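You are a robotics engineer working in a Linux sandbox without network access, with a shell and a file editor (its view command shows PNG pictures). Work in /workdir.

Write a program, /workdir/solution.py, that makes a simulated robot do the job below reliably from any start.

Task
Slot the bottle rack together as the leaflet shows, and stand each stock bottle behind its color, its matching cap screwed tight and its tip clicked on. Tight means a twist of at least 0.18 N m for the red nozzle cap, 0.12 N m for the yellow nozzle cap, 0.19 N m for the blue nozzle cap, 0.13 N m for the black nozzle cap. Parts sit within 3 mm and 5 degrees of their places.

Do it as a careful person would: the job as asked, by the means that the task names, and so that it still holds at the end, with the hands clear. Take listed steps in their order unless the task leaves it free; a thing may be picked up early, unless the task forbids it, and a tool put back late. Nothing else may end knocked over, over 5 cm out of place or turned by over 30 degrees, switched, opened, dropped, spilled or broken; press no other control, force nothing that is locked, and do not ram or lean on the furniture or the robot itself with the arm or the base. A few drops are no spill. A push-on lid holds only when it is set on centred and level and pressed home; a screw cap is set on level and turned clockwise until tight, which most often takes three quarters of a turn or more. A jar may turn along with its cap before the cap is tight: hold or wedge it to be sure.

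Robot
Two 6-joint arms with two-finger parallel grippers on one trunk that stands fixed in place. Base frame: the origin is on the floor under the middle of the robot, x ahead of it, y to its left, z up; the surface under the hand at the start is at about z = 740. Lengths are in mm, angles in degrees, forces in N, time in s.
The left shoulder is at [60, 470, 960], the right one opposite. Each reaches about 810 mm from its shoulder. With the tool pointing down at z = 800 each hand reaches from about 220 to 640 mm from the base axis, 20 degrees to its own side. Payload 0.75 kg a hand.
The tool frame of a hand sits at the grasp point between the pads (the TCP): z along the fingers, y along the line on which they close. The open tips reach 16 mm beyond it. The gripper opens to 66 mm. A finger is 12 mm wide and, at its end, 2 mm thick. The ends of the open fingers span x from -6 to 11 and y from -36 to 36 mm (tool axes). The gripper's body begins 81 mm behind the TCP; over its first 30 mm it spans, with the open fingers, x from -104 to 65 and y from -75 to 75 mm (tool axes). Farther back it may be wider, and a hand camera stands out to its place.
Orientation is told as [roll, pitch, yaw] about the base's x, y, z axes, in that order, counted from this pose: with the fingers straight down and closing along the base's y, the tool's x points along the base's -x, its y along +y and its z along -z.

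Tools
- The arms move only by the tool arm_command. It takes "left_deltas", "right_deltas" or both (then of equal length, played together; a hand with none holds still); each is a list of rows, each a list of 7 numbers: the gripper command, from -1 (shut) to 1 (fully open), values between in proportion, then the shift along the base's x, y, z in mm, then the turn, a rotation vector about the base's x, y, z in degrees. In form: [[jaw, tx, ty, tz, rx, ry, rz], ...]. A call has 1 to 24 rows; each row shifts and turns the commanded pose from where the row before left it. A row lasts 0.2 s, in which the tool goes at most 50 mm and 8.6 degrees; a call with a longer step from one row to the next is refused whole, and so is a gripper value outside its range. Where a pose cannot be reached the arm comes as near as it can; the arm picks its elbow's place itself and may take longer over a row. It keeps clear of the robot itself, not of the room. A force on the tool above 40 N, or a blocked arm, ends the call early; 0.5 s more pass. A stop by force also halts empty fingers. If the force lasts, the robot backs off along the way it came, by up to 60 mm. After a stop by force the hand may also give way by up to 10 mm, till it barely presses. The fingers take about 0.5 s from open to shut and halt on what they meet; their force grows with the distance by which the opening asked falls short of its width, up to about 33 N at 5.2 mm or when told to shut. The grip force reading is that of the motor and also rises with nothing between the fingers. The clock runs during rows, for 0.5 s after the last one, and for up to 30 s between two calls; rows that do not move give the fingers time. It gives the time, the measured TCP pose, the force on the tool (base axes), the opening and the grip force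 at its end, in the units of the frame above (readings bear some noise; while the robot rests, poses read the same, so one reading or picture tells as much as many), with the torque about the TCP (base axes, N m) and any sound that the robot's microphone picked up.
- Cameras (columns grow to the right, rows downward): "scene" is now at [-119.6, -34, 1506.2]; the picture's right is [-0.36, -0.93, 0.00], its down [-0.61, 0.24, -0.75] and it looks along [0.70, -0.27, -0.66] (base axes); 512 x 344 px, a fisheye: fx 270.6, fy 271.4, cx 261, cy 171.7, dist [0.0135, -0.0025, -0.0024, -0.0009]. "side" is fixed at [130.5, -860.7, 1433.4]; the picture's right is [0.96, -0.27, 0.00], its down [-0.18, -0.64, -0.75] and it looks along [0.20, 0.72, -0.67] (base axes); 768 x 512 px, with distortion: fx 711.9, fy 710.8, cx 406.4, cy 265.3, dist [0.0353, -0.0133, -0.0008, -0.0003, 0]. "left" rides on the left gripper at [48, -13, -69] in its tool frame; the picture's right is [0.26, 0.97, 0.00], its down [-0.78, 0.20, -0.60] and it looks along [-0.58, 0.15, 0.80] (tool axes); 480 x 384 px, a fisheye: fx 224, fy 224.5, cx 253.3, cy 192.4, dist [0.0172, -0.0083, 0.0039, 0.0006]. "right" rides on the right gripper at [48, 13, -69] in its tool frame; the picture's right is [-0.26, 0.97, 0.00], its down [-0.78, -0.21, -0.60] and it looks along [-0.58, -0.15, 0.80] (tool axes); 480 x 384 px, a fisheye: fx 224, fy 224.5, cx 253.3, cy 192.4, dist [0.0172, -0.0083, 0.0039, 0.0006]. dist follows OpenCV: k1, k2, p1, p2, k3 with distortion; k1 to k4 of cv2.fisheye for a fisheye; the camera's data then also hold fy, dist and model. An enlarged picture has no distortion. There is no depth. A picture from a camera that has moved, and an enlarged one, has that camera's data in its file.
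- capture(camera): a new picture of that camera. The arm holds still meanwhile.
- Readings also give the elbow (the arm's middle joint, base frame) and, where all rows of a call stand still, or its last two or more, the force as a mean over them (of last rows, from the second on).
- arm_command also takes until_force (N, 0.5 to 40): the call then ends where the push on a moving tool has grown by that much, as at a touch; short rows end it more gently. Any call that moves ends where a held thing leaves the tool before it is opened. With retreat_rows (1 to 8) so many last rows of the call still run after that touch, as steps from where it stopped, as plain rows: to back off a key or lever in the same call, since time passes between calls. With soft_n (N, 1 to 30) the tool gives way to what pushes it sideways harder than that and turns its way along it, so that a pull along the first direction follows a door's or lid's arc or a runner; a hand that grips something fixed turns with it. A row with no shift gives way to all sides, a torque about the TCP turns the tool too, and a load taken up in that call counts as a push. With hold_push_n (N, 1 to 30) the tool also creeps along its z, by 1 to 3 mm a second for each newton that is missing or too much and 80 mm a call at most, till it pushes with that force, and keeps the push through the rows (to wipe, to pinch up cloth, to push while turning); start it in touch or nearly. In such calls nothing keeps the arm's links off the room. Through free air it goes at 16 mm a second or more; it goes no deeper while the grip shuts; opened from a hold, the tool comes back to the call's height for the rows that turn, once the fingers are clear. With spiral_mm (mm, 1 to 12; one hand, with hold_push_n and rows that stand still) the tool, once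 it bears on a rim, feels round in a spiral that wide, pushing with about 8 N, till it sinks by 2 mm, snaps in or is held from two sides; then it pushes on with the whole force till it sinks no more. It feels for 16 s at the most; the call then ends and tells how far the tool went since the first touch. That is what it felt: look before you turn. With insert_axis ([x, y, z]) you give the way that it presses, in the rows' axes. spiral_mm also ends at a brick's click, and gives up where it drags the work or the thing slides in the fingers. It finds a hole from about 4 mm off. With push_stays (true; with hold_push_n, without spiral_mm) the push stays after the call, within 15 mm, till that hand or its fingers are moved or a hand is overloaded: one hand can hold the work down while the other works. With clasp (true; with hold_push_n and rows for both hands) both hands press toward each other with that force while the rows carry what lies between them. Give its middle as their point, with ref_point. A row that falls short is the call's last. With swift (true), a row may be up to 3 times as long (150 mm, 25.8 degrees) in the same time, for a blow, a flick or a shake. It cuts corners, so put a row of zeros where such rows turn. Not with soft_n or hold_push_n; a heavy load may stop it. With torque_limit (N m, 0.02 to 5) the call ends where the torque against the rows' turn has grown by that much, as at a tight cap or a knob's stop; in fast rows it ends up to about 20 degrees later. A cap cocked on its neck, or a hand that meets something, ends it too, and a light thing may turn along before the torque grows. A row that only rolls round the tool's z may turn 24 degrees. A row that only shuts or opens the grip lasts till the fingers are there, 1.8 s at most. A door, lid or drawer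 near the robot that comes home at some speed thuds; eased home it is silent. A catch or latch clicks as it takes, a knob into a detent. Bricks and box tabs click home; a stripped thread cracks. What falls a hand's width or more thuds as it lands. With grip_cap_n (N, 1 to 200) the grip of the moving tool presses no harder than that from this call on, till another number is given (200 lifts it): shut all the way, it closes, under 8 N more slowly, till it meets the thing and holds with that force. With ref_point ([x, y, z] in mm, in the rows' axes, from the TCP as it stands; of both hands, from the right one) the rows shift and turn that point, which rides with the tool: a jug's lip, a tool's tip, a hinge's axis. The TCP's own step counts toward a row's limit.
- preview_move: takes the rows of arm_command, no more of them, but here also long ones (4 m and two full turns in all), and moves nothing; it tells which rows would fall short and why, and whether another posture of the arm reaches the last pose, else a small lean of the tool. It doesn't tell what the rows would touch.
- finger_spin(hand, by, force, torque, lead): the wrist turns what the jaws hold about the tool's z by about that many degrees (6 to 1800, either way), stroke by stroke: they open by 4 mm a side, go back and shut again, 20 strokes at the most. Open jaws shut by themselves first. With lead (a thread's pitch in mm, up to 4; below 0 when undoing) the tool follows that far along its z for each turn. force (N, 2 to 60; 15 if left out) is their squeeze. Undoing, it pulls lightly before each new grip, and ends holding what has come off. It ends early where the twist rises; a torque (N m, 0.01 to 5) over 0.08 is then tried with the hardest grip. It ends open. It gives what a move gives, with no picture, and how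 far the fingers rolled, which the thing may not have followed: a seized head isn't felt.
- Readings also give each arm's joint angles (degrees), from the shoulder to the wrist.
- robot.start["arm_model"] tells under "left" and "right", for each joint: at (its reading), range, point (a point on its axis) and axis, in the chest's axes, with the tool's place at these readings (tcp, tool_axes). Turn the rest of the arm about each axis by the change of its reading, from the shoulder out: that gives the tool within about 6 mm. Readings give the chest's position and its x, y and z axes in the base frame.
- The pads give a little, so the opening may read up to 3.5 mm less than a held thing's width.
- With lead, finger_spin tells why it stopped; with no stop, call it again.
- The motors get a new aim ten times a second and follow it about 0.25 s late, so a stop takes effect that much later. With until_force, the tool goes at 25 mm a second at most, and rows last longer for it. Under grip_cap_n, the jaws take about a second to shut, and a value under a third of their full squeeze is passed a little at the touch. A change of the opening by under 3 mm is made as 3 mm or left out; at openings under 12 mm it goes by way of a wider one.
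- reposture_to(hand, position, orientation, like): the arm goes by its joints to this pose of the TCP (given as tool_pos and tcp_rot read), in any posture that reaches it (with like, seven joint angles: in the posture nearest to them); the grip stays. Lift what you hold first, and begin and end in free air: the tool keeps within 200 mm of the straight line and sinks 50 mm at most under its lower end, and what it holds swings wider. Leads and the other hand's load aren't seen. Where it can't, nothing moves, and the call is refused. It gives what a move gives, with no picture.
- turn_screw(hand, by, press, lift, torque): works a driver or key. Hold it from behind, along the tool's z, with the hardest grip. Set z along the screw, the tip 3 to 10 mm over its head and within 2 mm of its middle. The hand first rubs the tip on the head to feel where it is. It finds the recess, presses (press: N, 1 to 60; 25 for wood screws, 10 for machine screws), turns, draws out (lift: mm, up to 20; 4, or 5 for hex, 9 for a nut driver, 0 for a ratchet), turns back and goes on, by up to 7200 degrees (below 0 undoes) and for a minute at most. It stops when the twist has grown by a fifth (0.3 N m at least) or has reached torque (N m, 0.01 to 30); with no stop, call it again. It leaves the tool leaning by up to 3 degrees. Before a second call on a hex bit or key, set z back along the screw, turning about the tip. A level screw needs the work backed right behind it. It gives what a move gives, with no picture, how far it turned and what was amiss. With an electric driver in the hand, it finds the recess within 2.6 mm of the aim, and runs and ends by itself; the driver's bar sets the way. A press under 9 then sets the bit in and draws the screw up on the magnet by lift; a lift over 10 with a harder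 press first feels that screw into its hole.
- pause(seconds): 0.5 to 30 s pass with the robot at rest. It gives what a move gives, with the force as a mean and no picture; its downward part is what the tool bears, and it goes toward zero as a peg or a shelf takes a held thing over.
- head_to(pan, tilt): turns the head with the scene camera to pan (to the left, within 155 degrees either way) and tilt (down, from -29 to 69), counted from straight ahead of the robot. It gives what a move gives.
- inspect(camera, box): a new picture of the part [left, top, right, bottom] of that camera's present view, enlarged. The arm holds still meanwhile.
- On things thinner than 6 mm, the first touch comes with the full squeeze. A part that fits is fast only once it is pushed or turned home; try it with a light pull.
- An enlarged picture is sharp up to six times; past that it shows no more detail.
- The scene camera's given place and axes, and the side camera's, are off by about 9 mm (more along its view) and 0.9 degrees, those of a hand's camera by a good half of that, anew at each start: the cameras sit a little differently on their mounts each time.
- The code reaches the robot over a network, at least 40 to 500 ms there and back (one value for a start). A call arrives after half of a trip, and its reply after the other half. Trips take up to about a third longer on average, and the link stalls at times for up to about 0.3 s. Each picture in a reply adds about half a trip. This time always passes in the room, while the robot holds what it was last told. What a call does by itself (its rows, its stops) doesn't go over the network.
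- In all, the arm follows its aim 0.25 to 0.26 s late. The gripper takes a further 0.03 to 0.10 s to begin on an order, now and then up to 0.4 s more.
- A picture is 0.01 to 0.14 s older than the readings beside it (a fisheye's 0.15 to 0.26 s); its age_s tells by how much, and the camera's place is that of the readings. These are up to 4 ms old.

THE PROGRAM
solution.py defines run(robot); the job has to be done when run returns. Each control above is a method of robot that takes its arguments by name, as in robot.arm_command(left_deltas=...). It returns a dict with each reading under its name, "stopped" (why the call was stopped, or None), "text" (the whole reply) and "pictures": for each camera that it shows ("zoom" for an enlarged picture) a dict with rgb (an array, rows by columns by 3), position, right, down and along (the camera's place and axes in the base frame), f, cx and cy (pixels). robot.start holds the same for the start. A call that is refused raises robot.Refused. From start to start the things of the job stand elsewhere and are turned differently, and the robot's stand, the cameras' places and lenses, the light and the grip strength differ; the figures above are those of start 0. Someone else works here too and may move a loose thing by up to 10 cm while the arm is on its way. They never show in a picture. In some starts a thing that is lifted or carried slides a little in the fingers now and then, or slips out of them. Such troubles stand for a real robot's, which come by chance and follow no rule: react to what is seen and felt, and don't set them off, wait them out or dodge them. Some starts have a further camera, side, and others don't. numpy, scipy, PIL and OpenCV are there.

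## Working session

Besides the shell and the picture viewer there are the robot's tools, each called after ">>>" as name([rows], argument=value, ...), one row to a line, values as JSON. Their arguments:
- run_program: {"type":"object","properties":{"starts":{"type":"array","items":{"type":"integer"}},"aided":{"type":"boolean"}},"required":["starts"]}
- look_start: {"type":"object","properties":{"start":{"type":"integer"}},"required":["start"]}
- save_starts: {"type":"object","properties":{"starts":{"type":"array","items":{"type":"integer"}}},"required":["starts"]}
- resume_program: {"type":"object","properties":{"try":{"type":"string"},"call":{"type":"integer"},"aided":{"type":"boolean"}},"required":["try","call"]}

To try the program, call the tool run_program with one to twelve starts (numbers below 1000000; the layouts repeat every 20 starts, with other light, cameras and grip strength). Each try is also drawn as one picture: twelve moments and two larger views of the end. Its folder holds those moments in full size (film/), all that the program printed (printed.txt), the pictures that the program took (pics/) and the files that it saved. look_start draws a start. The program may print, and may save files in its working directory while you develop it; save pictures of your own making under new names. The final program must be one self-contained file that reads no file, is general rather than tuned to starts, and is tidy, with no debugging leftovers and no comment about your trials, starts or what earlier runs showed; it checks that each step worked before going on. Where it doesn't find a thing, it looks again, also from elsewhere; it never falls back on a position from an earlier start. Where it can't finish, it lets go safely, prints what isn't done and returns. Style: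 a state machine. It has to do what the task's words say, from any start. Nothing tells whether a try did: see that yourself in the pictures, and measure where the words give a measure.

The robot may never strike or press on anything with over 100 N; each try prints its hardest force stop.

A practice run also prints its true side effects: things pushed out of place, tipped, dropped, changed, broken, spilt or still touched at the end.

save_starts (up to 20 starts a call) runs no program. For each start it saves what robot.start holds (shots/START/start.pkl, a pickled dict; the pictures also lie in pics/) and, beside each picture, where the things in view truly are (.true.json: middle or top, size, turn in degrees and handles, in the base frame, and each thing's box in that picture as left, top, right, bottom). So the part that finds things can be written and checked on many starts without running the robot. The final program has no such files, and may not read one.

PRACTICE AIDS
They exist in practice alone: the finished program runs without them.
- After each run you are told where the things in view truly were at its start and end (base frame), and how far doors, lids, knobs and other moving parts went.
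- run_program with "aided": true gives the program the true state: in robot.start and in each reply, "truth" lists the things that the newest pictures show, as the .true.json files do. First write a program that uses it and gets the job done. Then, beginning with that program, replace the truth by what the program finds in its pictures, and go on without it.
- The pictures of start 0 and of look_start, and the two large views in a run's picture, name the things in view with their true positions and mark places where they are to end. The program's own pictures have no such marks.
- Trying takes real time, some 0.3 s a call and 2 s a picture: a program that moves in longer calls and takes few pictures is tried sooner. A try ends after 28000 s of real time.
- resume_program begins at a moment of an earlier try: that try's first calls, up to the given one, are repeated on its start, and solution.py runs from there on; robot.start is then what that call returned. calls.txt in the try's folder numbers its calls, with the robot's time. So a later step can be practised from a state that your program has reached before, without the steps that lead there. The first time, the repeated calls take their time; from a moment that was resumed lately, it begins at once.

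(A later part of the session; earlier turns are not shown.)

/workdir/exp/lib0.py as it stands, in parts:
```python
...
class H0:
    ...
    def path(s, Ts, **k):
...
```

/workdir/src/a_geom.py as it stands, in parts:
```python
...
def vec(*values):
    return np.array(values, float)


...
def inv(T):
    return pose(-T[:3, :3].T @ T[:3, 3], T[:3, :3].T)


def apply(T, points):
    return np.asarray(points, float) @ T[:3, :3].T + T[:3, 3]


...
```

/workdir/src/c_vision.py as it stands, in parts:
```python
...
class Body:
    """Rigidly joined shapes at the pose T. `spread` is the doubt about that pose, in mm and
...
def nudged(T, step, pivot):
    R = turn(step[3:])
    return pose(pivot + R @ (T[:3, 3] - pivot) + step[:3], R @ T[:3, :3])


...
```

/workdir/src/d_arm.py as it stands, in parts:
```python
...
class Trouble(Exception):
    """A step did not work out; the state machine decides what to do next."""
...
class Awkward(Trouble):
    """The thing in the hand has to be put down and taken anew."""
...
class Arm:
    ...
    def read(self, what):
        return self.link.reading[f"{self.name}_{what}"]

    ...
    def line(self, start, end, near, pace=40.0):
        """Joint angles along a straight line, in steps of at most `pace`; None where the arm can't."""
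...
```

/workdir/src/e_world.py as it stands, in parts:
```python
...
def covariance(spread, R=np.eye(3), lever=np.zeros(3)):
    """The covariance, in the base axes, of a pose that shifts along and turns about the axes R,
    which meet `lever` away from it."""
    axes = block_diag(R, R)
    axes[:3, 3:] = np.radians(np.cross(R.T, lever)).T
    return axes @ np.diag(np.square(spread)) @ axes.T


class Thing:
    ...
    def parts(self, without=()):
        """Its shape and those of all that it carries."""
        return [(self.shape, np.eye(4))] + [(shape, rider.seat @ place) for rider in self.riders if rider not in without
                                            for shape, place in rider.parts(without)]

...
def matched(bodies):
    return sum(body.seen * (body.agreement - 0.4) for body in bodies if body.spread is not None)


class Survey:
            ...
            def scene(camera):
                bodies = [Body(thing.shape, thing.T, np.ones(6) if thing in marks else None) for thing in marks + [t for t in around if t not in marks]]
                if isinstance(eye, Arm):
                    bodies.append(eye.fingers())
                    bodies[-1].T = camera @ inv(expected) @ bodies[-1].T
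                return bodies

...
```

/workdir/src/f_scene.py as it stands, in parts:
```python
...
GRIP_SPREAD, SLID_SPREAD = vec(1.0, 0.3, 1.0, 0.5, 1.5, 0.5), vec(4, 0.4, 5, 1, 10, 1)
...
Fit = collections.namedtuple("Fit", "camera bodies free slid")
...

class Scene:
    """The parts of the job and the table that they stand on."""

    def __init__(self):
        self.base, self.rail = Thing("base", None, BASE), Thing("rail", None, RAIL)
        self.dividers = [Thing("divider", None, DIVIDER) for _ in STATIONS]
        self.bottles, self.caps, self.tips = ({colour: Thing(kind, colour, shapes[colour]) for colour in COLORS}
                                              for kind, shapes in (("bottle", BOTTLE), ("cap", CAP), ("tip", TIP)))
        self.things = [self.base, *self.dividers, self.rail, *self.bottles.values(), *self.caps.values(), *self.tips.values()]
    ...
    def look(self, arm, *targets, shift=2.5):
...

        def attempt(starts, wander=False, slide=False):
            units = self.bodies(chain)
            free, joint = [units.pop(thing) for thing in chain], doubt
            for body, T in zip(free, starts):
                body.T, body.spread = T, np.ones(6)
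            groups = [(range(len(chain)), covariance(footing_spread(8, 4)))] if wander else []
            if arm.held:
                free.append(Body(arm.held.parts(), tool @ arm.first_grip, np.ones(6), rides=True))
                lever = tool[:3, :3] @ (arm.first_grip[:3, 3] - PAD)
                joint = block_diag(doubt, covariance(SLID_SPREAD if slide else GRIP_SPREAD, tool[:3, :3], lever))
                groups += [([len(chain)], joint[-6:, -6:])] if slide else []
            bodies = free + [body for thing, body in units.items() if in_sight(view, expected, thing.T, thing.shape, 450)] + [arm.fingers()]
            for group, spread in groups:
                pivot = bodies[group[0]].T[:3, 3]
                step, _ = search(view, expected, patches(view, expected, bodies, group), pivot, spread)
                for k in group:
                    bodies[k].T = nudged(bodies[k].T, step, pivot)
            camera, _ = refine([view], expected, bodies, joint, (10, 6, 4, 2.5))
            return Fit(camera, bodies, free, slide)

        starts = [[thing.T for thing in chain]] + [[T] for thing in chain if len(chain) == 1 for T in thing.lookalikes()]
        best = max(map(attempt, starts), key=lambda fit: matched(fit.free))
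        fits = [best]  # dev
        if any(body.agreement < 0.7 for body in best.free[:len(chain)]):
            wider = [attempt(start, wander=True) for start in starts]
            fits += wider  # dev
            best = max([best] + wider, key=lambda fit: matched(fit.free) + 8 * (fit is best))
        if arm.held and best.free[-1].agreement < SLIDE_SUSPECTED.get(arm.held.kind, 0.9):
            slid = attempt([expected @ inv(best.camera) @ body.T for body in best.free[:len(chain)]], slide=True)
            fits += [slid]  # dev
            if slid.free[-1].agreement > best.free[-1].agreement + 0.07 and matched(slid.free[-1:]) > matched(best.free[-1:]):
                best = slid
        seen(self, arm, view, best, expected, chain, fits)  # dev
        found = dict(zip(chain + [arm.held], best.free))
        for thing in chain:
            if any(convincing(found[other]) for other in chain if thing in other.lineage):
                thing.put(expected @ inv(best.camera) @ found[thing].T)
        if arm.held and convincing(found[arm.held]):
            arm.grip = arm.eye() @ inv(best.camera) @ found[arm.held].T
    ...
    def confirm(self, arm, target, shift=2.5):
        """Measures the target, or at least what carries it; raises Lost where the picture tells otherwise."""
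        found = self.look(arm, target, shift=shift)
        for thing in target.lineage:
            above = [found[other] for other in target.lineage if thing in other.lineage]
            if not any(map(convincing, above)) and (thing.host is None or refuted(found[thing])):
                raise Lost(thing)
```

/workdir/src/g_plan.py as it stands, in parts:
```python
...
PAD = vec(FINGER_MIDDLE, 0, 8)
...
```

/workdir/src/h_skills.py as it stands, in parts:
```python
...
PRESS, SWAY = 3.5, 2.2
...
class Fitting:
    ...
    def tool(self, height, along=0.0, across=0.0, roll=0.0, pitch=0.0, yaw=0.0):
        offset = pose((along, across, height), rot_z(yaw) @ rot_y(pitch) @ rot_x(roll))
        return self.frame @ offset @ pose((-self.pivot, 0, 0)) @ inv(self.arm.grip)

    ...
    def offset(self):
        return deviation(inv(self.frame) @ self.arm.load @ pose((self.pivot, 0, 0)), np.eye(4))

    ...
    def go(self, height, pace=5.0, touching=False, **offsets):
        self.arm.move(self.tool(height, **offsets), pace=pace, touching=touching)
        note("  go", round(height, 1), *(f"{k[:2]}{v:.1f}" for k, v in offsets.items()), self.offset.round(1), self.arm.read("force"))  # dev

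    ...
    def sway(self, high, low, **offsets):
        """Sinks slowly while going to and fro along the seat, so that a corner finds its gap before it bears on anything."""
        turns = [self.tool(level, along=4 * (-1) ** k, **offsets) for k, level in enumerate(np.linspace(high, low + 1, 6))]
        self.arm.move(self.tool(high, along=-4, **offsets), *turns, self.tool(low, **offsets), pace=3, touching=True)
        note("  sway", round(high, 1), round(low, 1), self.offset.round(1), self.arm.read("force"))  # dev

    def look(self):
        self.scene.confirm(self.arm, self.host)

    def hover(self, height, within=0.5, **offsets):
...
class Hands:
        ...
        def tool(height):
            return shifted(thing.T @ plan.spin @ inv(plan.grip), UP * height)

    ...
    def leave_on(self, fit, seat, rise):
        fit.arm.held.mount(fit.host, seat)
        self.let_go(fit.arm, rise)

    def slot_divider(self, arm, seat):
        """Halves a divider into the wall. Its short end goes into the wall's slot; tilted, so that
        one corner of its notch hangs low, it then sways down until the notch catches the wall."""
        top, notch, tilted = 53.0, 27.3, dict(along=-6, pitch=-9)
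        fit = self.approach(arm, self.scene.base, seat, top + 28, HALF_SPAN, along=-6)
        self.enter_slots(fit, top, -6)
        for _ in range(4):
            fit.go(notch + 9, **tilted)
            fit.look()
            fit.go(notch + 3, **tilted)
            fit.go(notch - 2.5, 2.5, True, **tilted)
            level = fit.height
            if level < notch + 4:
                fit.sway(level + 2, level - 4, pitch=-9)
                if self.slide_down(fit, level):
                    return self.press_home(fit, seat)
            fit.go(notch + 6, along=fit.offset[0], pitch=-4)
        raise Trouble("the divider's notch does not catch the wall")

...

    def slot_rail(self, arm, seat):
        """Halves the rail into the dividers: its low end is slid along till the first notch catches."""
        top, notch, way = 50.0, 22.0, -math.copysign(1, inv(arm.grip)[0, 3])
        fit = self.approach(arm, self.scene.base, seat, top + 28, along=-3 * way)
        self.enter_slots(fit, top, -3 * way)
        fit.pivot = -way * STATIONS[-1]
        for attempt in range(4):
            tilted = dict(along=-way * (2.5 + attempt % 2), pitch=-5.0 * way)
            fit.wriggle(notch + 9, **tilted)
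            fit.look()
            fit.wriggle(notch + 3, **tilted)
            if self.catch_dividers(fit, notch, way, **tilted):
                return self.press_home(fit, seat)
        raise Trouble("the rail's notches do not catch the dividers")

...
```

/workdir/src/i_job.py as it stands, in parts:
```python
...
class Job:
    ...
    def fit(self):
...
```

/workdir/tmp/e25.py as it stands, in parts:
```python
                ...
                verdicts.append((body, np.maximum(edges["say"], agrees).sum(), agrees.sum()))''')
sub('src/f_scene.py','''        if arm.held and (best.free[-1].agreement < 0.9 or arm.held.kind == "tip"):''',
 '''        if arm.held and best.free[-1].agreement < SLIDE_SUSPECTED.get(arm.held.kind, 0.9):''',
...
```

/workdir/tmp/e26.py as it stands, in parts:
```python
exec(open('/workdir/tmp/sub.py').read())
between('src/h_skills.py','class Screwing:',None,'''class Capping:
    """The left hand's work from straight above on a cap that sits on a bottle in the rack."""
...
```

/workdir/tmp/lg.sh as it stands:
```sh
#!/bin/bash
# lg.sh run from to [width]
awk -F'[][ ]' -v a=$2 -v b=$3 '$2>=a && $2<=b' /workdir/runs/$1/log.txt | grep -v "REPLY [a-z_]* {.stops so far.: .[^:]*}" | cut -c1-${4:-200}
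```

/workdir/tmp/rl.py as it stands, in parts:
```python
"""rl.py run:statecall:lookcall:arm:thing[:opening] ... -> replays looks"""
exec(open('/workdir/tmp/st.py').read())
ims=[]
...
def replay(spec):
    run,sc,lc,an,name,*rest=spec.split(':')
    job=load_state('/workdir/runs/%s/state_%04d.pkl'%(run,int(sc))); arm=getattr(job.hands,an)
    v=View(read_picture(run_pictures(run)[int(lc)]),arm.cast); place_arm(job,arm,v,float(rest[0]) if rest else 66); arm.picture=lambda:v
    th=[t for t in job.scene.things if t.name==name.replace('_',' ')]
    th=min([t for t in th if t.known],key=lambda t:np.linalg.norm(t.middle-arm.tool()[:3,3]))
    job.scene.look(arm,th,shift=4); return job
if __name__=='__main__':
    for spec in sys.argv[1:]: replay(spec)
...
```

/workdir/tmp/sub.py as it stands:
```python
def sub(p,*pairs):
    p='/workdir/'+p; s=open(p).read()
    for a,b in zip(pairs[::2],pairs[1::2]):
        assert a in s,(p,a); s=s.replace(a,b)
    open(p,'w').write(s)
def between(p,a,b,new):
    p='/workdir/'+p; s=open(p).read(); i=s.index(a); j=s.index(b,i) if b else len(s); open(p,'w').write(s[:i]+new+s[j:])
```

```bash
cd /workdir && cat > tmp/e.py <<'EOF'
import sys; sys.path.insert(0,'/workdir/tmp')
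from sub import *
between('src/h_skills.py', '        for _ in range(4):\n            fit.go(notch + 9, **tilted)', '    def slot_rail', '''        for _ in range(2):
            fit.go(notch + 9, **tilted)
            fit.look()
            fit.go(notch + 3, **tilted)
            fit.go(notch - 2.5, 2.5, True, **tilted)
            level = fit.height
            if level < notch + 4:
                fit.sway(level + 2, level - 4, pitch=-9)
                if fit.height < level - 1.5 and fit.work_down(level - 9, [dict(pitch=pitch) for pitch in (-2, 2, -5, 5)]):
                    return self.press_home(fit, seat, [dict(pitch=pitch, yaw=yaw) for pitch, yaw in ((0, 0), (2, 2), (-2, -2), (0, 0))])
            fit.go(notch + 6, along=fit.offset[0], pitch=-3)
        raise Awkward("the divider's notch does not catch the wall")

    def press_home(self, fit, seat, ways):
        fit.go(fit.height - 1, 4)
        fit.look()
        fit.work_down(1.5, ways)
        self.leave_on(fit, seat, 55)

''')
sub('src/h_skills.py', 'return self.press_home(fit, seat)\n        raise Trouble("the rail', 'return self.press_home(fit, seat, [dict(across=y) for y in (0, 2, -2, 0)])\n        raise Trouble("the rail',
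'''    def look(self):
        self.scene.confirm(self.arm, self.host)
''', '''    def work_down(self, goal, ways):
        """Goes down step by step, on to the next of the offsets whenever the thing binds. Returns whether it got there."""
        for offsets in ways:
            before = math.inf
            while goal < self.height < before - 1.5:
                before = self.height
                self.go(max(before - 6, -PRESS), 2.5, True, along=self.offset[0] / 2, **offsets)
        return self.height <= goal

    def look(self):
        self.scene.confirm(self.arm, self.host)
''')
sub('src/f_scene.py', 'def attempt(starts, wander=False, slide=False):', 'def attempt(starts, wander=False, slide=False, sag=False):',
'''                free.append(Body(arm.held.parts(), tool @ arm.first_grip, np.ones(6), rides=True))
                lever = tool[:3, :3] @ (arm.first_grip[:3, 3] - PAD)
                joint = block_diag(doubt, covariance(SLID_SPREAD if slide else GRIP_SPREAD, tool[:3, :3], lever))
''', '''                grip = sagged(arm.first_grip, arm.held.shape) if sag else arm.first_grip
                free.append(Body(arm.held.parts(), tool @ grip, np.ones(6), rides=True))
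                lever = tool[:3, :3] @ (grip[:3, 3] - PAD)
                joint = block_diag(doubt, covariance(SLID_SPREAD if slide else GRIP_SPREAD * (1 + sag), tool[:3, :3], lever))
''', 'return Fit(camera, bodies, free, slide)', 'return Fit(camera, bodies, free, slide or sag)',
'''            slid = attempt([expected @ inv(best.camera) @ body.T for body in best.free[:len(chain)]], slide=True)
            fits += [slid]  # dev
            if slid.free[-1].agreement > best.free[-1].agreement + 0.07 and''', '''            start = [expected @ inv(best.camera) @ body.T for body in best.free[:len(chain)]]
            slid = max(attempt(start, slide=True), attempt(start, sag=True), key=lambda fit: matched(fit.free[-1:]))
            fits += [slid]  # dev
            if slid.free[-1].agreement > best.free[-1].agreement + 0.06 and''',
'''class Scene:''', '''def sagged(grip, shape):
    """The grip after the thing has slid down a little and swung its weight toward the fingers' line."""
    return nudged(grip, vec(0, 0, 5, 0, -np.clip(apply(grip, shape.middle)[0] - PAD[0], -7, 7), 0), PAD)


class Scene:''')
EOF
python tmp/e.py && cat tmp/env.py && cat > tmp/ms.py <<'EOF'
exec(open('/workdir/tmp/rl.py').read().split("if __name__")[0])
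for sc,lcs in ((185,[187,189,195]),(int(sorted(f for f in __import__('os').listdir('/workdir/runs/028_start173') if f.startswith('state_014'))[-1][6:10]),[151,162])):
    for lc in lcs: replay(f'028_start173:{sc}:{lc}:left:base:4.8')
EOF
./build.py dev && python tmp/ms.py; grep -h "refused" runs/025_start17[46]/printed.txt | sort | uniq -c | cut -c1-400; tmp/lg.sh 025_start174 0 2000 | grep -n "RECOVER" | head -12
```

```text
import sys,pickle,glob,time,os; sys.path.insert(0,'/workdir/tmp')
for f in sorted(glob.glob('/workdir/src/[a-y]_*.py')): exec(compile(open(f).read(),f,'exec'))
exec(open('/workdir/tmp/draw.py').read())
from sheet import sheet
from truth import truth
np.set_printoptions(precision=2,suppress=True,linewidth=200)
2636 lines
  look base 0.94/645 [ 0.4  0.4  0.1  0.1  0.1 -0.3] | HELD 0.75/99 [-1.8 -0.6  1.8  0.  -2.5 -0.8] [382, 385]
  look base 0.93/556 [ 0.9  0.5  0.   0.1  0.1 -0.1] | HELD 0.78/101 [ 0.5 -0.6  2.8  0.1  0.3 -1. ] [334, 337]
  look base 0.82/543 [ 0.7  0.4  0.1 -0.1 -0.  -0.1] | HELD 0.71/109 [-4.9 -0.4  6.1  0.6 -7.1 -0. ] SLID [249, 259]
  look base 0.95/676 [ 0.9  0.7 -0.1 -0.  -0.1 -0.1] | HELD 0.90/111 [ 1.3  0.1 -0.4 -0.3  1.1 -0.2] [425]
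  look base 0.85/524 [ 0.7  0.8  0.4 -0.1 -0.1 -0.1] | HELD 0.81/112 [ 1.7  0.1 -0.8 -0.2  1.5 -0.4] [284, 284]
     62 Trouble: reposture_to was refused: it found no way there; nothing moved
131:[150 247] STATE RECOVER slot in divider 2 the notches of the divider do not meet
206:[224 341] STATE RECOVER slot in divider 2 the notches of the divider do not meet
261:[274 408] STATE RECOVER slot in divider 2 the notches of the divider do not meet
364:[394 578] STATE RECOVER slot in divider 3 the notches of the divider do not meet
787:[1064 1552] STATE RECOVER screw the black cap tight the black bottle can't be held from the side
790:[1070 1562] STATE RECOVER screw the black cap tight the black bottle can't be held from the side
793:[1076 1569] STATE RECOVER screw the black cap tight the black bottle can't be held from the side
794:[1078 1572] STATE RECOVER screw the black cap tight reposture_to was refused: it found no way there; nothing moved
797:[1084 1579] STATE RECOVER screw the black cap tight the black bottle can't be held from the side
801:[1090 1585] STATE RECOVER screw the black cap tight the black bottle can't be held from the side
803:[1092 1586] STATE RECOVER screw the black cap tight reposture_to was refused: it found no way there; nothing moved
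807:[1098 1592] STATE RECOVER screw the black cap tight the black bottle can't be held from the side
```

```bash
cd /workdir && grep -n "STATE.*red tip" runs/025_start178/log.txt | head -3; awk '/STATE.*red tip/{p=1} p' runs/025_start178/log.txt | grep -v "STATE CHOOSE" | head -60 | sed 's/ \+/ /g' | cut -c1-170; cat runs/025_start178/printed.txt | sort | uniq -c; ls runs/025_start178/*.txt; ls runs/025_start178/pics | grep true | head -3
```

```text
672:[965 1501] STATE EXAMINE click the red tip on 
675:[969 1512] STATE TAKE click the red tip on 
680:[977 1526] STATE RECOVER click the red tip on the fingers did not close on the red tip
[965 1501] STATE EXAMINE click the red tip on 
[968 1512] spot red tip [(0.89, [317.0, -388.0, 754.0], 0)]
[969 1512] look red tip 0.97/29 [ 13.1 13. 0.5 0. 0. 179.5] [16]
[969 1512] STATE TAKE click the red tip on 
[969 1512] plan red tip 0 right 28.1 [ 18. 16. 137. 0. 27. -25.] [ 45. 60. 68. 127. 53. 40.] 90
[971 1515] look red tip 1.00/29 [ 0.1 0. -0. -0. 0. -1. ] [17]
[973 1517] look red tip 1.00/33 [-0. -0.1 0.3 0. -0. -0.1] [20]
[977 1526] shut red tip 16.5 26.2
[977 1526] STATE RECOVER click the red tip on the fingers did not close on the red tip
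[980 1532] STATE TAKE click the red tip on 
[980 1532] plan red tip 0 right 28.1 [ 18. 16. 137. 0. 27. -24.] [ 45. 60. 68. 127. 53. 40.] 90
[982 1533] look red tip 1.00/27 [ 4.2 -4. 0.1 -0. -0. -0.7] [16]
[984 1535] look red tip 1.00/33 [-0.5 -0.1 0.2 0. 0. -0.2] [20]
[986 1543] shut red tip 16.7 25.7
[986 1543] STATE RECOVER click the red tip on the fingers did not close on the red tip
[989 1548] STATE TAKE click the red tip on 
[989 1548] plan red tip 0 right 28.0 [ 17. 16. 136. 0. 28. -24.] [ 45. 60. 68. 127. 53. 40.] 90
[991 1549] look red tip 1.00/29 [ 3.1 -3.4 -0. -0. -0. -0.9] [17]
[993 1552] look red tip 1.00/33 [-0.2 -0.2 0.1 -0. -0. 0.1] [20]
[995 1559] shut red tip 16.7 26.2
[995 1559] STATE RECOVER click the red tip on the fingers did not close on the red tip
[998 1564] STATE TAKE click the red tip on 
[998 1564] plan red tip 0 right 27.9 [ 16. 16. 136. 0. 28. -24.] [ 45. 60. 68. 127. 53. 40.] 90
[1000 1565] look red tip 0.96/27 [ 0.5 -1.2 0. -0. 0. -0.3] [15]
[1002 1567] look red tip 0.97/33 [ 0.1 -0.2 0. -0. -0. -0. ] [19]
[1007 1578] shut red tip 16.7 25.6
[1007 1578] STATE RECOVER click the red tip on the fingers did not close on the red tip
[1010 1583] STATE TAKE click the red tip on 
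[1010 1583] plan red tip 0 right 27.9 [ 16. 16. 136. 0. 28. -24.] [ 45. 60. 68. 127. 53. 40.] 90
[1012 1584] look red tip 1.00/28 [ 1.8 -1.4 0.1 -0. -0. -0.6] [17]
[1014 1586] look red tip 0.94/33 [-0.2 0. 0.2 0. -0. -0.3] [18]
[1019 1597] shut red tip 16.7 26.0
[1019 1597] STATE RECOVER click the red tip on the fingers did not close on the red tip
[1022 1602] STATE TAKE click the red tip on 
[1022 1602] plan red tip 0 right 27.8 [ 16. 16. 136. 0. 28. -24.] [ 45. 60. 68. 127. 53. 40.] 90
[1024 1603] look red tip 1.00/29 [ 1.8 -1.7 0. -0. 0. -0.8] [17]
[1026 1605] look red tip 1.00/33 [-0.3 -0.3 0.1 -0. 0. 0.1] [20]
[1028 1613] shut red tip 16.5 26.4
[1028 1613] STATE RECOVER click the red tip on the fingers did not close on the red tip
[1031 1618] STATE TAKE click the red tip on 
[1031 1618] plan red tip 0 right 27.8 [ 15. 17. 135. 0. 28. -23.] [ 45. 60. 68. 127. 53. 40.] 90
[1033 1619] look red tip 0.96/28 [ 2.8 -0.2 0.1 -0. -0. -0.3] [16]
[1035 1621] look red tip 0.97/33 [ 0.1 -0.1 0.3 -0. -0. 0.1] [19]
[1038 1630] shut red tip 16.5 26.1
[1038 1630] STATE RECOVER click the red tip on the fingers did not close on the red tip
[1041 1635] STATE TAKE click the red tip on 
[1041 1635] plan red tip 0 right 27.6 [ 15. 17. 135. 0. 28. -24.] [ 45. 60. 68. 127. 53. 40.] 90
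[1043 1636] look red tip 1.00/25 [ 5.6 -5.7 -0. 0. 0.2 -0.9] [-6, 15, 13]
[1045 1638] look red tip 1.00/33 [-0.3 0.2 0.2 -0. 0. 0.5] [20]
[1048 1647] shut red tip 16.7 26.3
[1048 1647] STATE RECOVER click the red tip on the fingers did not close on the red tip
[1051 1652] STATE FINISH click the red tip on 
[1052 1656] END
      1 Not done: click the red tip on; click the yellow tip on; click the blue tip on; click the black tip on
      8 Trouble: the fingers did not close on the red tip
      2 Trouble: the notches of the divider do not meet
runs/025_start178/calls.txt
runs/025_start178/log.txt
runs/025_start178/printed.txt
```

```bash
cd /workdir && python - <<'EOF'
import cv2,numpy as np
ims=[cv2.imread(f'/workdir/runs/025_start178/o{n:04d}.jpg')[80:620,200:800] for n in (969,971,973,984)]
cv2.imwrite('/workdir/tmp/s.png',np.vstack([np.hstack(ims[:2]),np.hstack(ims[2:])]))
EOF
sed -n 972,980p runs/025_start178/calls.txt | cut -c1-250; grep -h "shut .* tip" runs/02[45]_start*/log.txt | awk '{print $6}' | sort -n | tr '\n' ' '
```

```text
972 1516.8 s arm_command
973 1517.0 s capture
974 1518.8 s arm_command
975 1519.8 s arm_command
976 1520.8 s arm_command
977 1526.5 s arm_command
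978 1528.5 s arm_command
979 1530.7 s arm_command
980 1531.6 s reposture_to
11.3 11.5 11.5 11.5 11.5 11.5 11.5 11.5 11.5 11.6 11.6 11.6 11.6 11.6 11.6 11.6 11.6 11.6 11.7 11.7 11.7 11.7 11.7 11.8 11.8 11.8 11.8 11.8 11.9 11.9 11.9 11.9 11.9 16.5 16.5 16.5 16.7 16.7 16.7 16.7 16.7 
```

View /workdir/tmp/s.png

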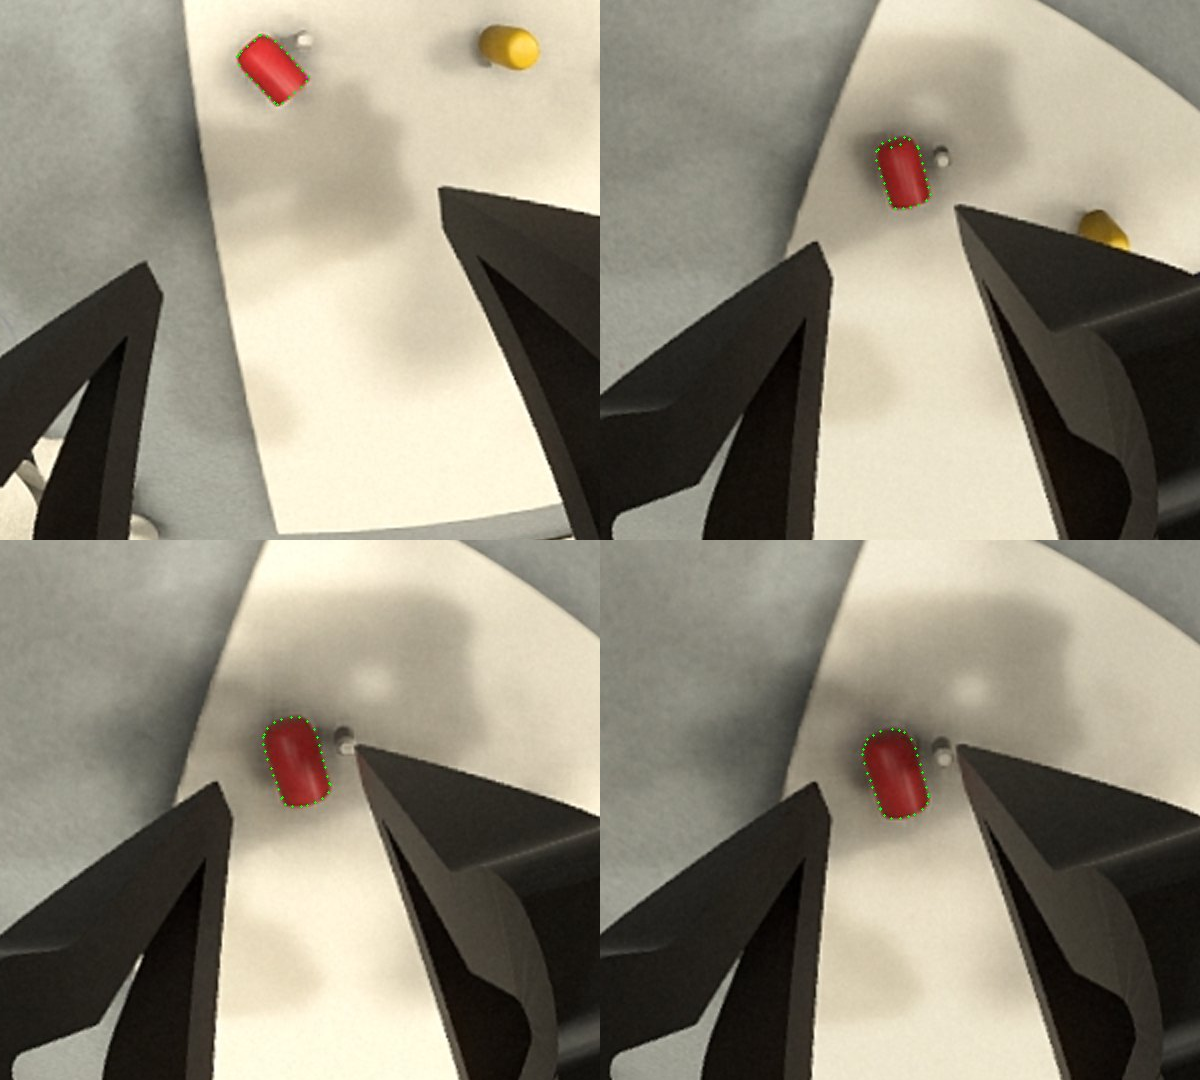

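```bash
cd /workdir && wc -l src/*.py && cat src/i_job.py
```

```text
   156 src/a_geom.py
   245 src/b_shapes.py
   428 src/c_vision.py
   291 src/d_arm.py
   266 src/e_world.py
   153 src/f_scene.py
   261 src/g_plan.py
   452 src/h_skills.py
   285 src/i_job.py
  2537 total


# ---------------------------------------------------------------- the job

State = enum.Enum("State", "SURVEY CHOOSE FIND EXAMINE SHIFT_RACK TAKE FIT PUT_ASIDE SCREW CHECK INSPECT CENTRE RECOVER FINISH DONE")
Step = collections.namedtuple("Step", "title parts host seat")
MOST_TRIES, MOST_TROUBLES = 8, 40


class Job:
    """The state machine. Each state is a method that returns the next state."""

    def __init__(self, robot):
        self.link, self.scene = Link(robot), Scene()
        self.hands, self.head = Hands(self.link, self.scene), Head(self.link)
        self.planner = self.hands.planner
        self.step = self.part = self.arm = self.trouble = None
        self.doubtful, self.passed, self.places = set(self.scene.tips.values()), set(), []
        self.tries, self.troubles, self.fittings = collections.Counter(), 0, 0

    def run(self, state=State.SURVEY):
        while state is not State.DONE:
            checkpoint(self, state)  # dev
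            try:
                state = getattr(self, state.name.lower())()
            except Trouble as trouble:
                print(f"Trouble: {trouble}")
                self.trouble, self.troubles = trouble, self.troubles + 1
                state = State.DONE if state is State.FINISH else State.RECOVER if self.troubles < MOST_TROUBLES else State.FINISH

    def may_try(self, what, most=MOST_TRIES):
        self.tries[what] += 1
        return self.tries[what] <= most

    def open_steps(self):
        """What is still to do, in the leaflet's order; the cells far from the right arm come first."""
        scene, base = self.scene, self.scene.base
        colours = sorted(COLORS, key=lambda c: base.known and -np.linalg.norm(apply(base.T, (CELLS[c], 0, 0)) - self.hands.right.chain.shoulder))
        taken = [thing.seat[0, 3] for thing in scene.dividers if thing.fast]
        spare = [thing for thing in scene.dividers if not thing.fast]
        steps = [Step(f"slot in divider {k}", spare, base, pose((x, 0, GROOVE_FLOOR), rot_z(90)))
                 for k, x in enumerate(STATIONS, 1) if x not in taken]
        steps += [Step("slot in the rail", [scene.rail], base, pose((0, -HALF_SPAN, FLOOR_TOP)))] * (not scene.rail.fast)
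        steps += [Step(f"stand the {c} bottle in the rack", [scene.bottles[c]], base, pose((CELLS[c], 0, FLOOR_TOP)))
                  for c in colours if not scene.bottles[c].fast]
        steps += [Step(f"set the {c} cap on", [scene.caps[c]], scene.bottles[c], pose((0, 0, LOOSE_CAP)))
                  for c in colours if scene.caps[c].host is None]
        steps += [Step(f"screw the {c} cap tight", [scene.caps[c]], scene.bottles[c], pose((0, 0, TIGHT_CAP)))
                  for c in colours if not scene.caps[c].fast]
        return steps + [Step(f"click the {c} tip on", [scene.tips[c]], scene.caps[c], pose((0, 0, TIP_SEAT)))
                        for c in colours if not scene.tips[c].fast]

    def survey(self):
        """Finds the parts from the head, and calibrates head and arms against them."""
        scene, head = self.scene, self.head
        for arm in self.hands.arms:
            arm.repost(self.hands.parking(arm))
        view = head.panorama(*HEAD_SPAN)
        for thing in 2 * [scene.base, scene.rail, *scene.bottles.values()]:
            if not thing.known:
                scene.spot(view, view.T, [thing], HEAD_SPAN, (0, 0), 0.5 if thing.round else 0.35, rests=slice(1))
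        if not scene.base.known:
            raise Trouble("the rack's base is not to be seen")
        scene.table = Table(view, view.T, scene.known)
        scene.spot(view, view.T, scene.dividers, *self.region([scene.rail], 300), 0.4, rests=slice(1))
        scene.table = Table(view, view.T, scene.known)
        for cap in scene.caps.values():
            scene.spot(view, view.T, [cap], *self.region(scene.bottles.values(), 280), 0.5, rests=slice(1))
        marks = scene.known
        survey = Survey([head, *self.hands.arms], marks)
        survey.absorb(head, view, marks)
        for arm, near in ((self.hands.right, scene.caps.values()), (self.hands.left, scene.dividers)):
            self.calibrate(survey, arm, marks, [thing for thing in near if thing.known] or [scene.base])
        for thing in marks:
            thing.rest(thing.own)
        scene.table = Table(view, head.camera(view), marks)
        for tip in scene.tips.values():
            scene.spot(view, head.camera(view), [tip], *self.region(scene.caps.values(), 170), 0.48)
        self.tries["surveyed"] = 1
        return State.CHOOSE

    @staticmethod
    def region(things, reach):
        centres = [thing.middle for thing in things if thing.known]
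        return (centres, reach) if centres else (HEAD_SPAN, (0, 0))

    def calibrate(self, survey, arm, marks, near):
        """Shows the arm's camera the things from several sides."""
        seated, good = False, 0
        sides = [(0, 0, 0), (-110, 0, 0), (0, 25, 60), (0, 25, -60), (100, 0, 0)]
        views = [(near, side) for side in sides] + [([self.scene.base], side) for side in sides]
        for k, (things, side) in enumerate(views):
            T = self.planner.vantage(arm, np.mean([thing.middle for thing in things], 0), 130, *side)
            if T is None or (good >= 6 and k > len(sides)):
                continue
            self.hands.travel(arm, T)
            view = arm.picture()
            seated = seated or survey.seat_camera(arm, view)
            good += bool(survey.absorb(arm, view, marks, 380))
            note("calibrate", arm.name, k, seated, good, arm.error.round(1), np.sqrt(np.diag(survey.P))[survey.blocks[arm]][:6].round(2))  # dev
        if good < 3:
            raise Trouble(f"the {arm.name} hand's camera could not be calibrated")

    def choose(self):
        """Picks the next step and the part for it."""
        scene, steps = self.scene, self.open_steps()
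        if not scene.base.known:
            self.part = scene.base
            return State.FIND
        if not steps:
            return State.INSPECT
        self.step = steps[0]
        if not scene.base.riders and self.rack_cost() > self.planner.rack_places()[0][0] + 15 and self.may_try("shift", 4):
            return State.SHIFT_RACK
        if not self.may_try(self.step.title):
            return State.FINISH
        place = apply(self.step.host.T, self.step.seat[:3, 3])
        self.step.parts.sort(key=lambda part: np.linalg.norm(part.middle - place) + 500 * (not part.stands) if part.known else math.inf)
        self.part = self.step.parts[0]
        if not self.part.known:
            return State.FIND
        if self.part.host is self.step.host and self.part.kind == "cap":
            return State.SCREW
        return State.EXAMINE if self.part in self.doubtful else State.TAKE

    def find(self):
        """Looks for the missing part near where it was, then from the head, then all over the table."""
        part, scene = self.part, self.scene
        kin = [thing.middle for thing in scene.known if thing.kind == part.kind and thing.host is None]
        likely = part.last_seen if part.last_seen is not None else np.mean(kin or [TABLE_MIDDLE], 0)
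        grid = sorted((vec(x, y, MAT_TOP) for y in (-330, -130, 70, 270, 470) for x in (290, 480)), key=lambda at: np.linalg.norm(at - likely))
        if not self.search_around(vec(*likely[:2], MAT_TOP), (0, 90, -90)):
            for arm in self.hands.arms:
                self.hands.park(arm)
            view = self.head.panorama(*HEAD_SPAN)
            if not (scene.spot(view, self.head.camera(view), [part], HEAD_SPAN, (0, 0), 0.6) or any(self.search_around(at, (0,)) for at in grid)):
                print(f"The {part.name} is nowhere to be found.")
                return State.FINISH
        return State.EXAMINE

    def search_around(self, centre, spins):
        for arm in self.hands.look_down_on(centre, 190, spins):
            view = arm.picture()
            if self.scene.spot(view, arm.camera(view), [self.part], [centre], 190, 0.55, [arm.fingers()]):
                return True
        return False

    def examine(self):
        self.hands.examine(self.part)
        self.doubtful.discard(self.part)
        return State.CHOOSE if self.part is self.scene.base else State.TAKE

    def rack_cost(self):
        T = self.scene.base.T
        return float(self.planner.rack_costs(T[0, 3:], T[1, 3:], vec(heading(T[:3, 0])))[0])

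    def shift_rack(self):
        """Moves the base to where both arms can work on it."""
        base, options = self.scene.base, []
        for cost, goal in self.planner.rack_places():
            if options and cost > min(option[0] for option in options):
                break
            way = self.planner.sweep(base.T, goal)
            plan = way and self.planner.grasp(base, [goal], way)
            if plan:
                options.append((cost + 0.3 * plan.cost + 0.06 * abs(wrap(heading(goal[:3, 0]) - heading(base.T[:3, 0]))), plan, way))
        if options:
            _, plan, way = min(options, key=lambda option: option[0])
            self.arm, self.part = plan.arm, base
            note("rack", plan.arm.name, plan.goal[:3, 3], heading(plan.goal[:3, 0]), plan.cost, min(o[0] for o in options), self.rack_cost())  # dev
            if self.hands.take(base, plan):
                self.hands.carry_base(plan.arm, way)
        return State.CHOOSE

    def take(self):
        """Takes a part that can go straight to its place, or else one that has to be turned or passed on first."""
        goal = self.step.host.T @ self.step.seat
        parts = [part for part in self.step.parts if part.known]
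        for rest, self.part in itertools.product([None] + self.part.rests()[:1 + self.part.round], parts):
            self.places = [] if rest is None else self.planner.stopovers(self.part, rest, goal)
            plan = self.planner.grasp(self.part, [goal] if rest is None else self.places)
            if plan:
                self.arm, self.fittings = plan.arm, 0
                note("plan", self.part.name, len(self.places), plan.arm.name, round(plan.cost, 1), plan.arm.solve(self.part.T @ plan.spin @ inv(plan.grip)).round(), plan.arm.solve(plan.goal @ inv(plan.grip)).round(), round(angle_between(plan.grip[:3, 2], -UP)))  # dev
                return State.CHOOSE if not self.hands.take(self.part, plan) else State.PUT_ASIDE if self.places else State.FIT
        raise Lost(parts[0], "can't be taken as it lies")

    def fit(self):
        hands, arm, (_, _, host, seat) = self.hands, self.arm, self.step
        self.fittings += 1
        if self.part.kind == "bottle":
            hands.stand_in(arm, seat)
        elif self.part.kind == "cap":
            hands.set_on(arm, host, seat)
        elif self.part.kind == "tip":
            hands.click_on(arm, host, seat)
        elif self.part.kind == "rail":
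            hands.slot_rail(arm, seat)
        else:
            hands.slot_divider(arm, seat)
        return State.CHECK

    def put_aside(self):
        self.hands.put_aside(self.arm, self.places)
        return State.CHOOSE

    def screw(self):
        self.arm = self.hands.left
        screwing = Screwing(self.hands, self.part)
        screwing.take_places()
        screwing.tighten(screwing.run_down())
        return State.CHECK

    def check(self):
        """Looks whether the part just left really sits in its place. A click or a tight thread tells more than a picture."""
        part, seat = self.part, self.step.seat
        if not self.hands.review(part, self.arm):
            raise Lost(part)
        miss, tilt = part.seat[:3, 3] - seat[:3, 3], angle_between(part.seat[:3, 2], UP)
        note("check", part.name, miss.round(1), round(tilt, 1))  # dev
        felt = part.kind == "tip" or seat[2, 3] == TIGHT_CAP
        if not felt and (np.abs(miss).max() > (4.0 if part.round else 2.3) or tilt > (8 if part.round else 3)):
            part.rest(part.T)
            raise Trouble(f"the {part.name} does not sit in its place")
        part.fast = felt or part.kind != "cap"
        part.seat = pose(part.seat[:3, 3] * (1, 1, 0) + seat[:3, 3] * UP) if part.kind == "bottle" else seat
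        return State.CHOOSE

    def inspect(self):
        """Looks each finished bottle over once more."""
        self.arm = self.hands.left
        self.hands.park(self.hands.right)
        for colour in [colour for colour in COLORS if colour not in self.passed]:
            self.part = self.scene.caps[colour]
            capping = Capping(self.hands, self.part)
            capping.arrive()
            if not self.hands.review(self.scene.tips[colour], self.arm):
                raise Lost(self.scene.tips[colour])
            note("inspect", colour, (capping.astray @ self.scene.base.T[:3, :3]).round(1))  # dev
            audit(self, colour)  # dev
            if np.linalg.norm(capping.astray) > 1.7 and self.may_try(f"centre {colour}", 3):
                return State.CENTRE
            self.passed.add(colour)
        return State.FINISH

    def centre(self):
        Capping(self.hands, self.part).centre()
        return State.INSPECT

    def recover(self):
        """Gets the hands clear and the picture of things right after a trouble."""
        if not self.tries["surveyed"]:
            return State.SURVEY if self.may_try("survey", 2) else State.FINISH
        for arm in reversed(self.hands.arms):
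            if arm.held and not arm.grips:
                print(f"The {arm.held.name} has slipped from the fingers.")
                arm.held.last_seen, arm.held = arm.load[:3, 3], None
            if arm.tool()[2, 3] < 1000:
                self.hands.withdraw(arm)
                arm.repost(arm.tool(), arm.q)
        lost = self.trouble.thing if isinstance(self.trouble, Lost) else None
        if self.arm and self.arm.held:
            if not self.may_try(self.step.title):
                return State.FINISH
            return State.FIT if self.fittings in (1, 2) and self.part is not self.scene.base and not isinstance(self.trouble, (Lost, Awkward)) else State.PUT_ASIDE
        if lost and lost.known and (lost.host is None or not self.hands.review(lost)):
            lost.forget()
        return State.CHOOSE

    def finish(self):
        """Tells what is left undone, puts down what is still held and takes the hands away."""
        steps = self.open_steps()
        print("Not done: " + "; ".join(step.title for step in steps) if steps else "The rack is together and filled.")
        if self.tries["surveyed"]:
            for arm in self.hands.arms:
                if arm.held:
                    self.hands.put_aside(arm)
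            for arm in reversed(self.hands.arms):
                self.hands.park(arm)
        return State.DONE


def run(robot):
    return develop(robot)  # dev
    Job(robot).run()
```

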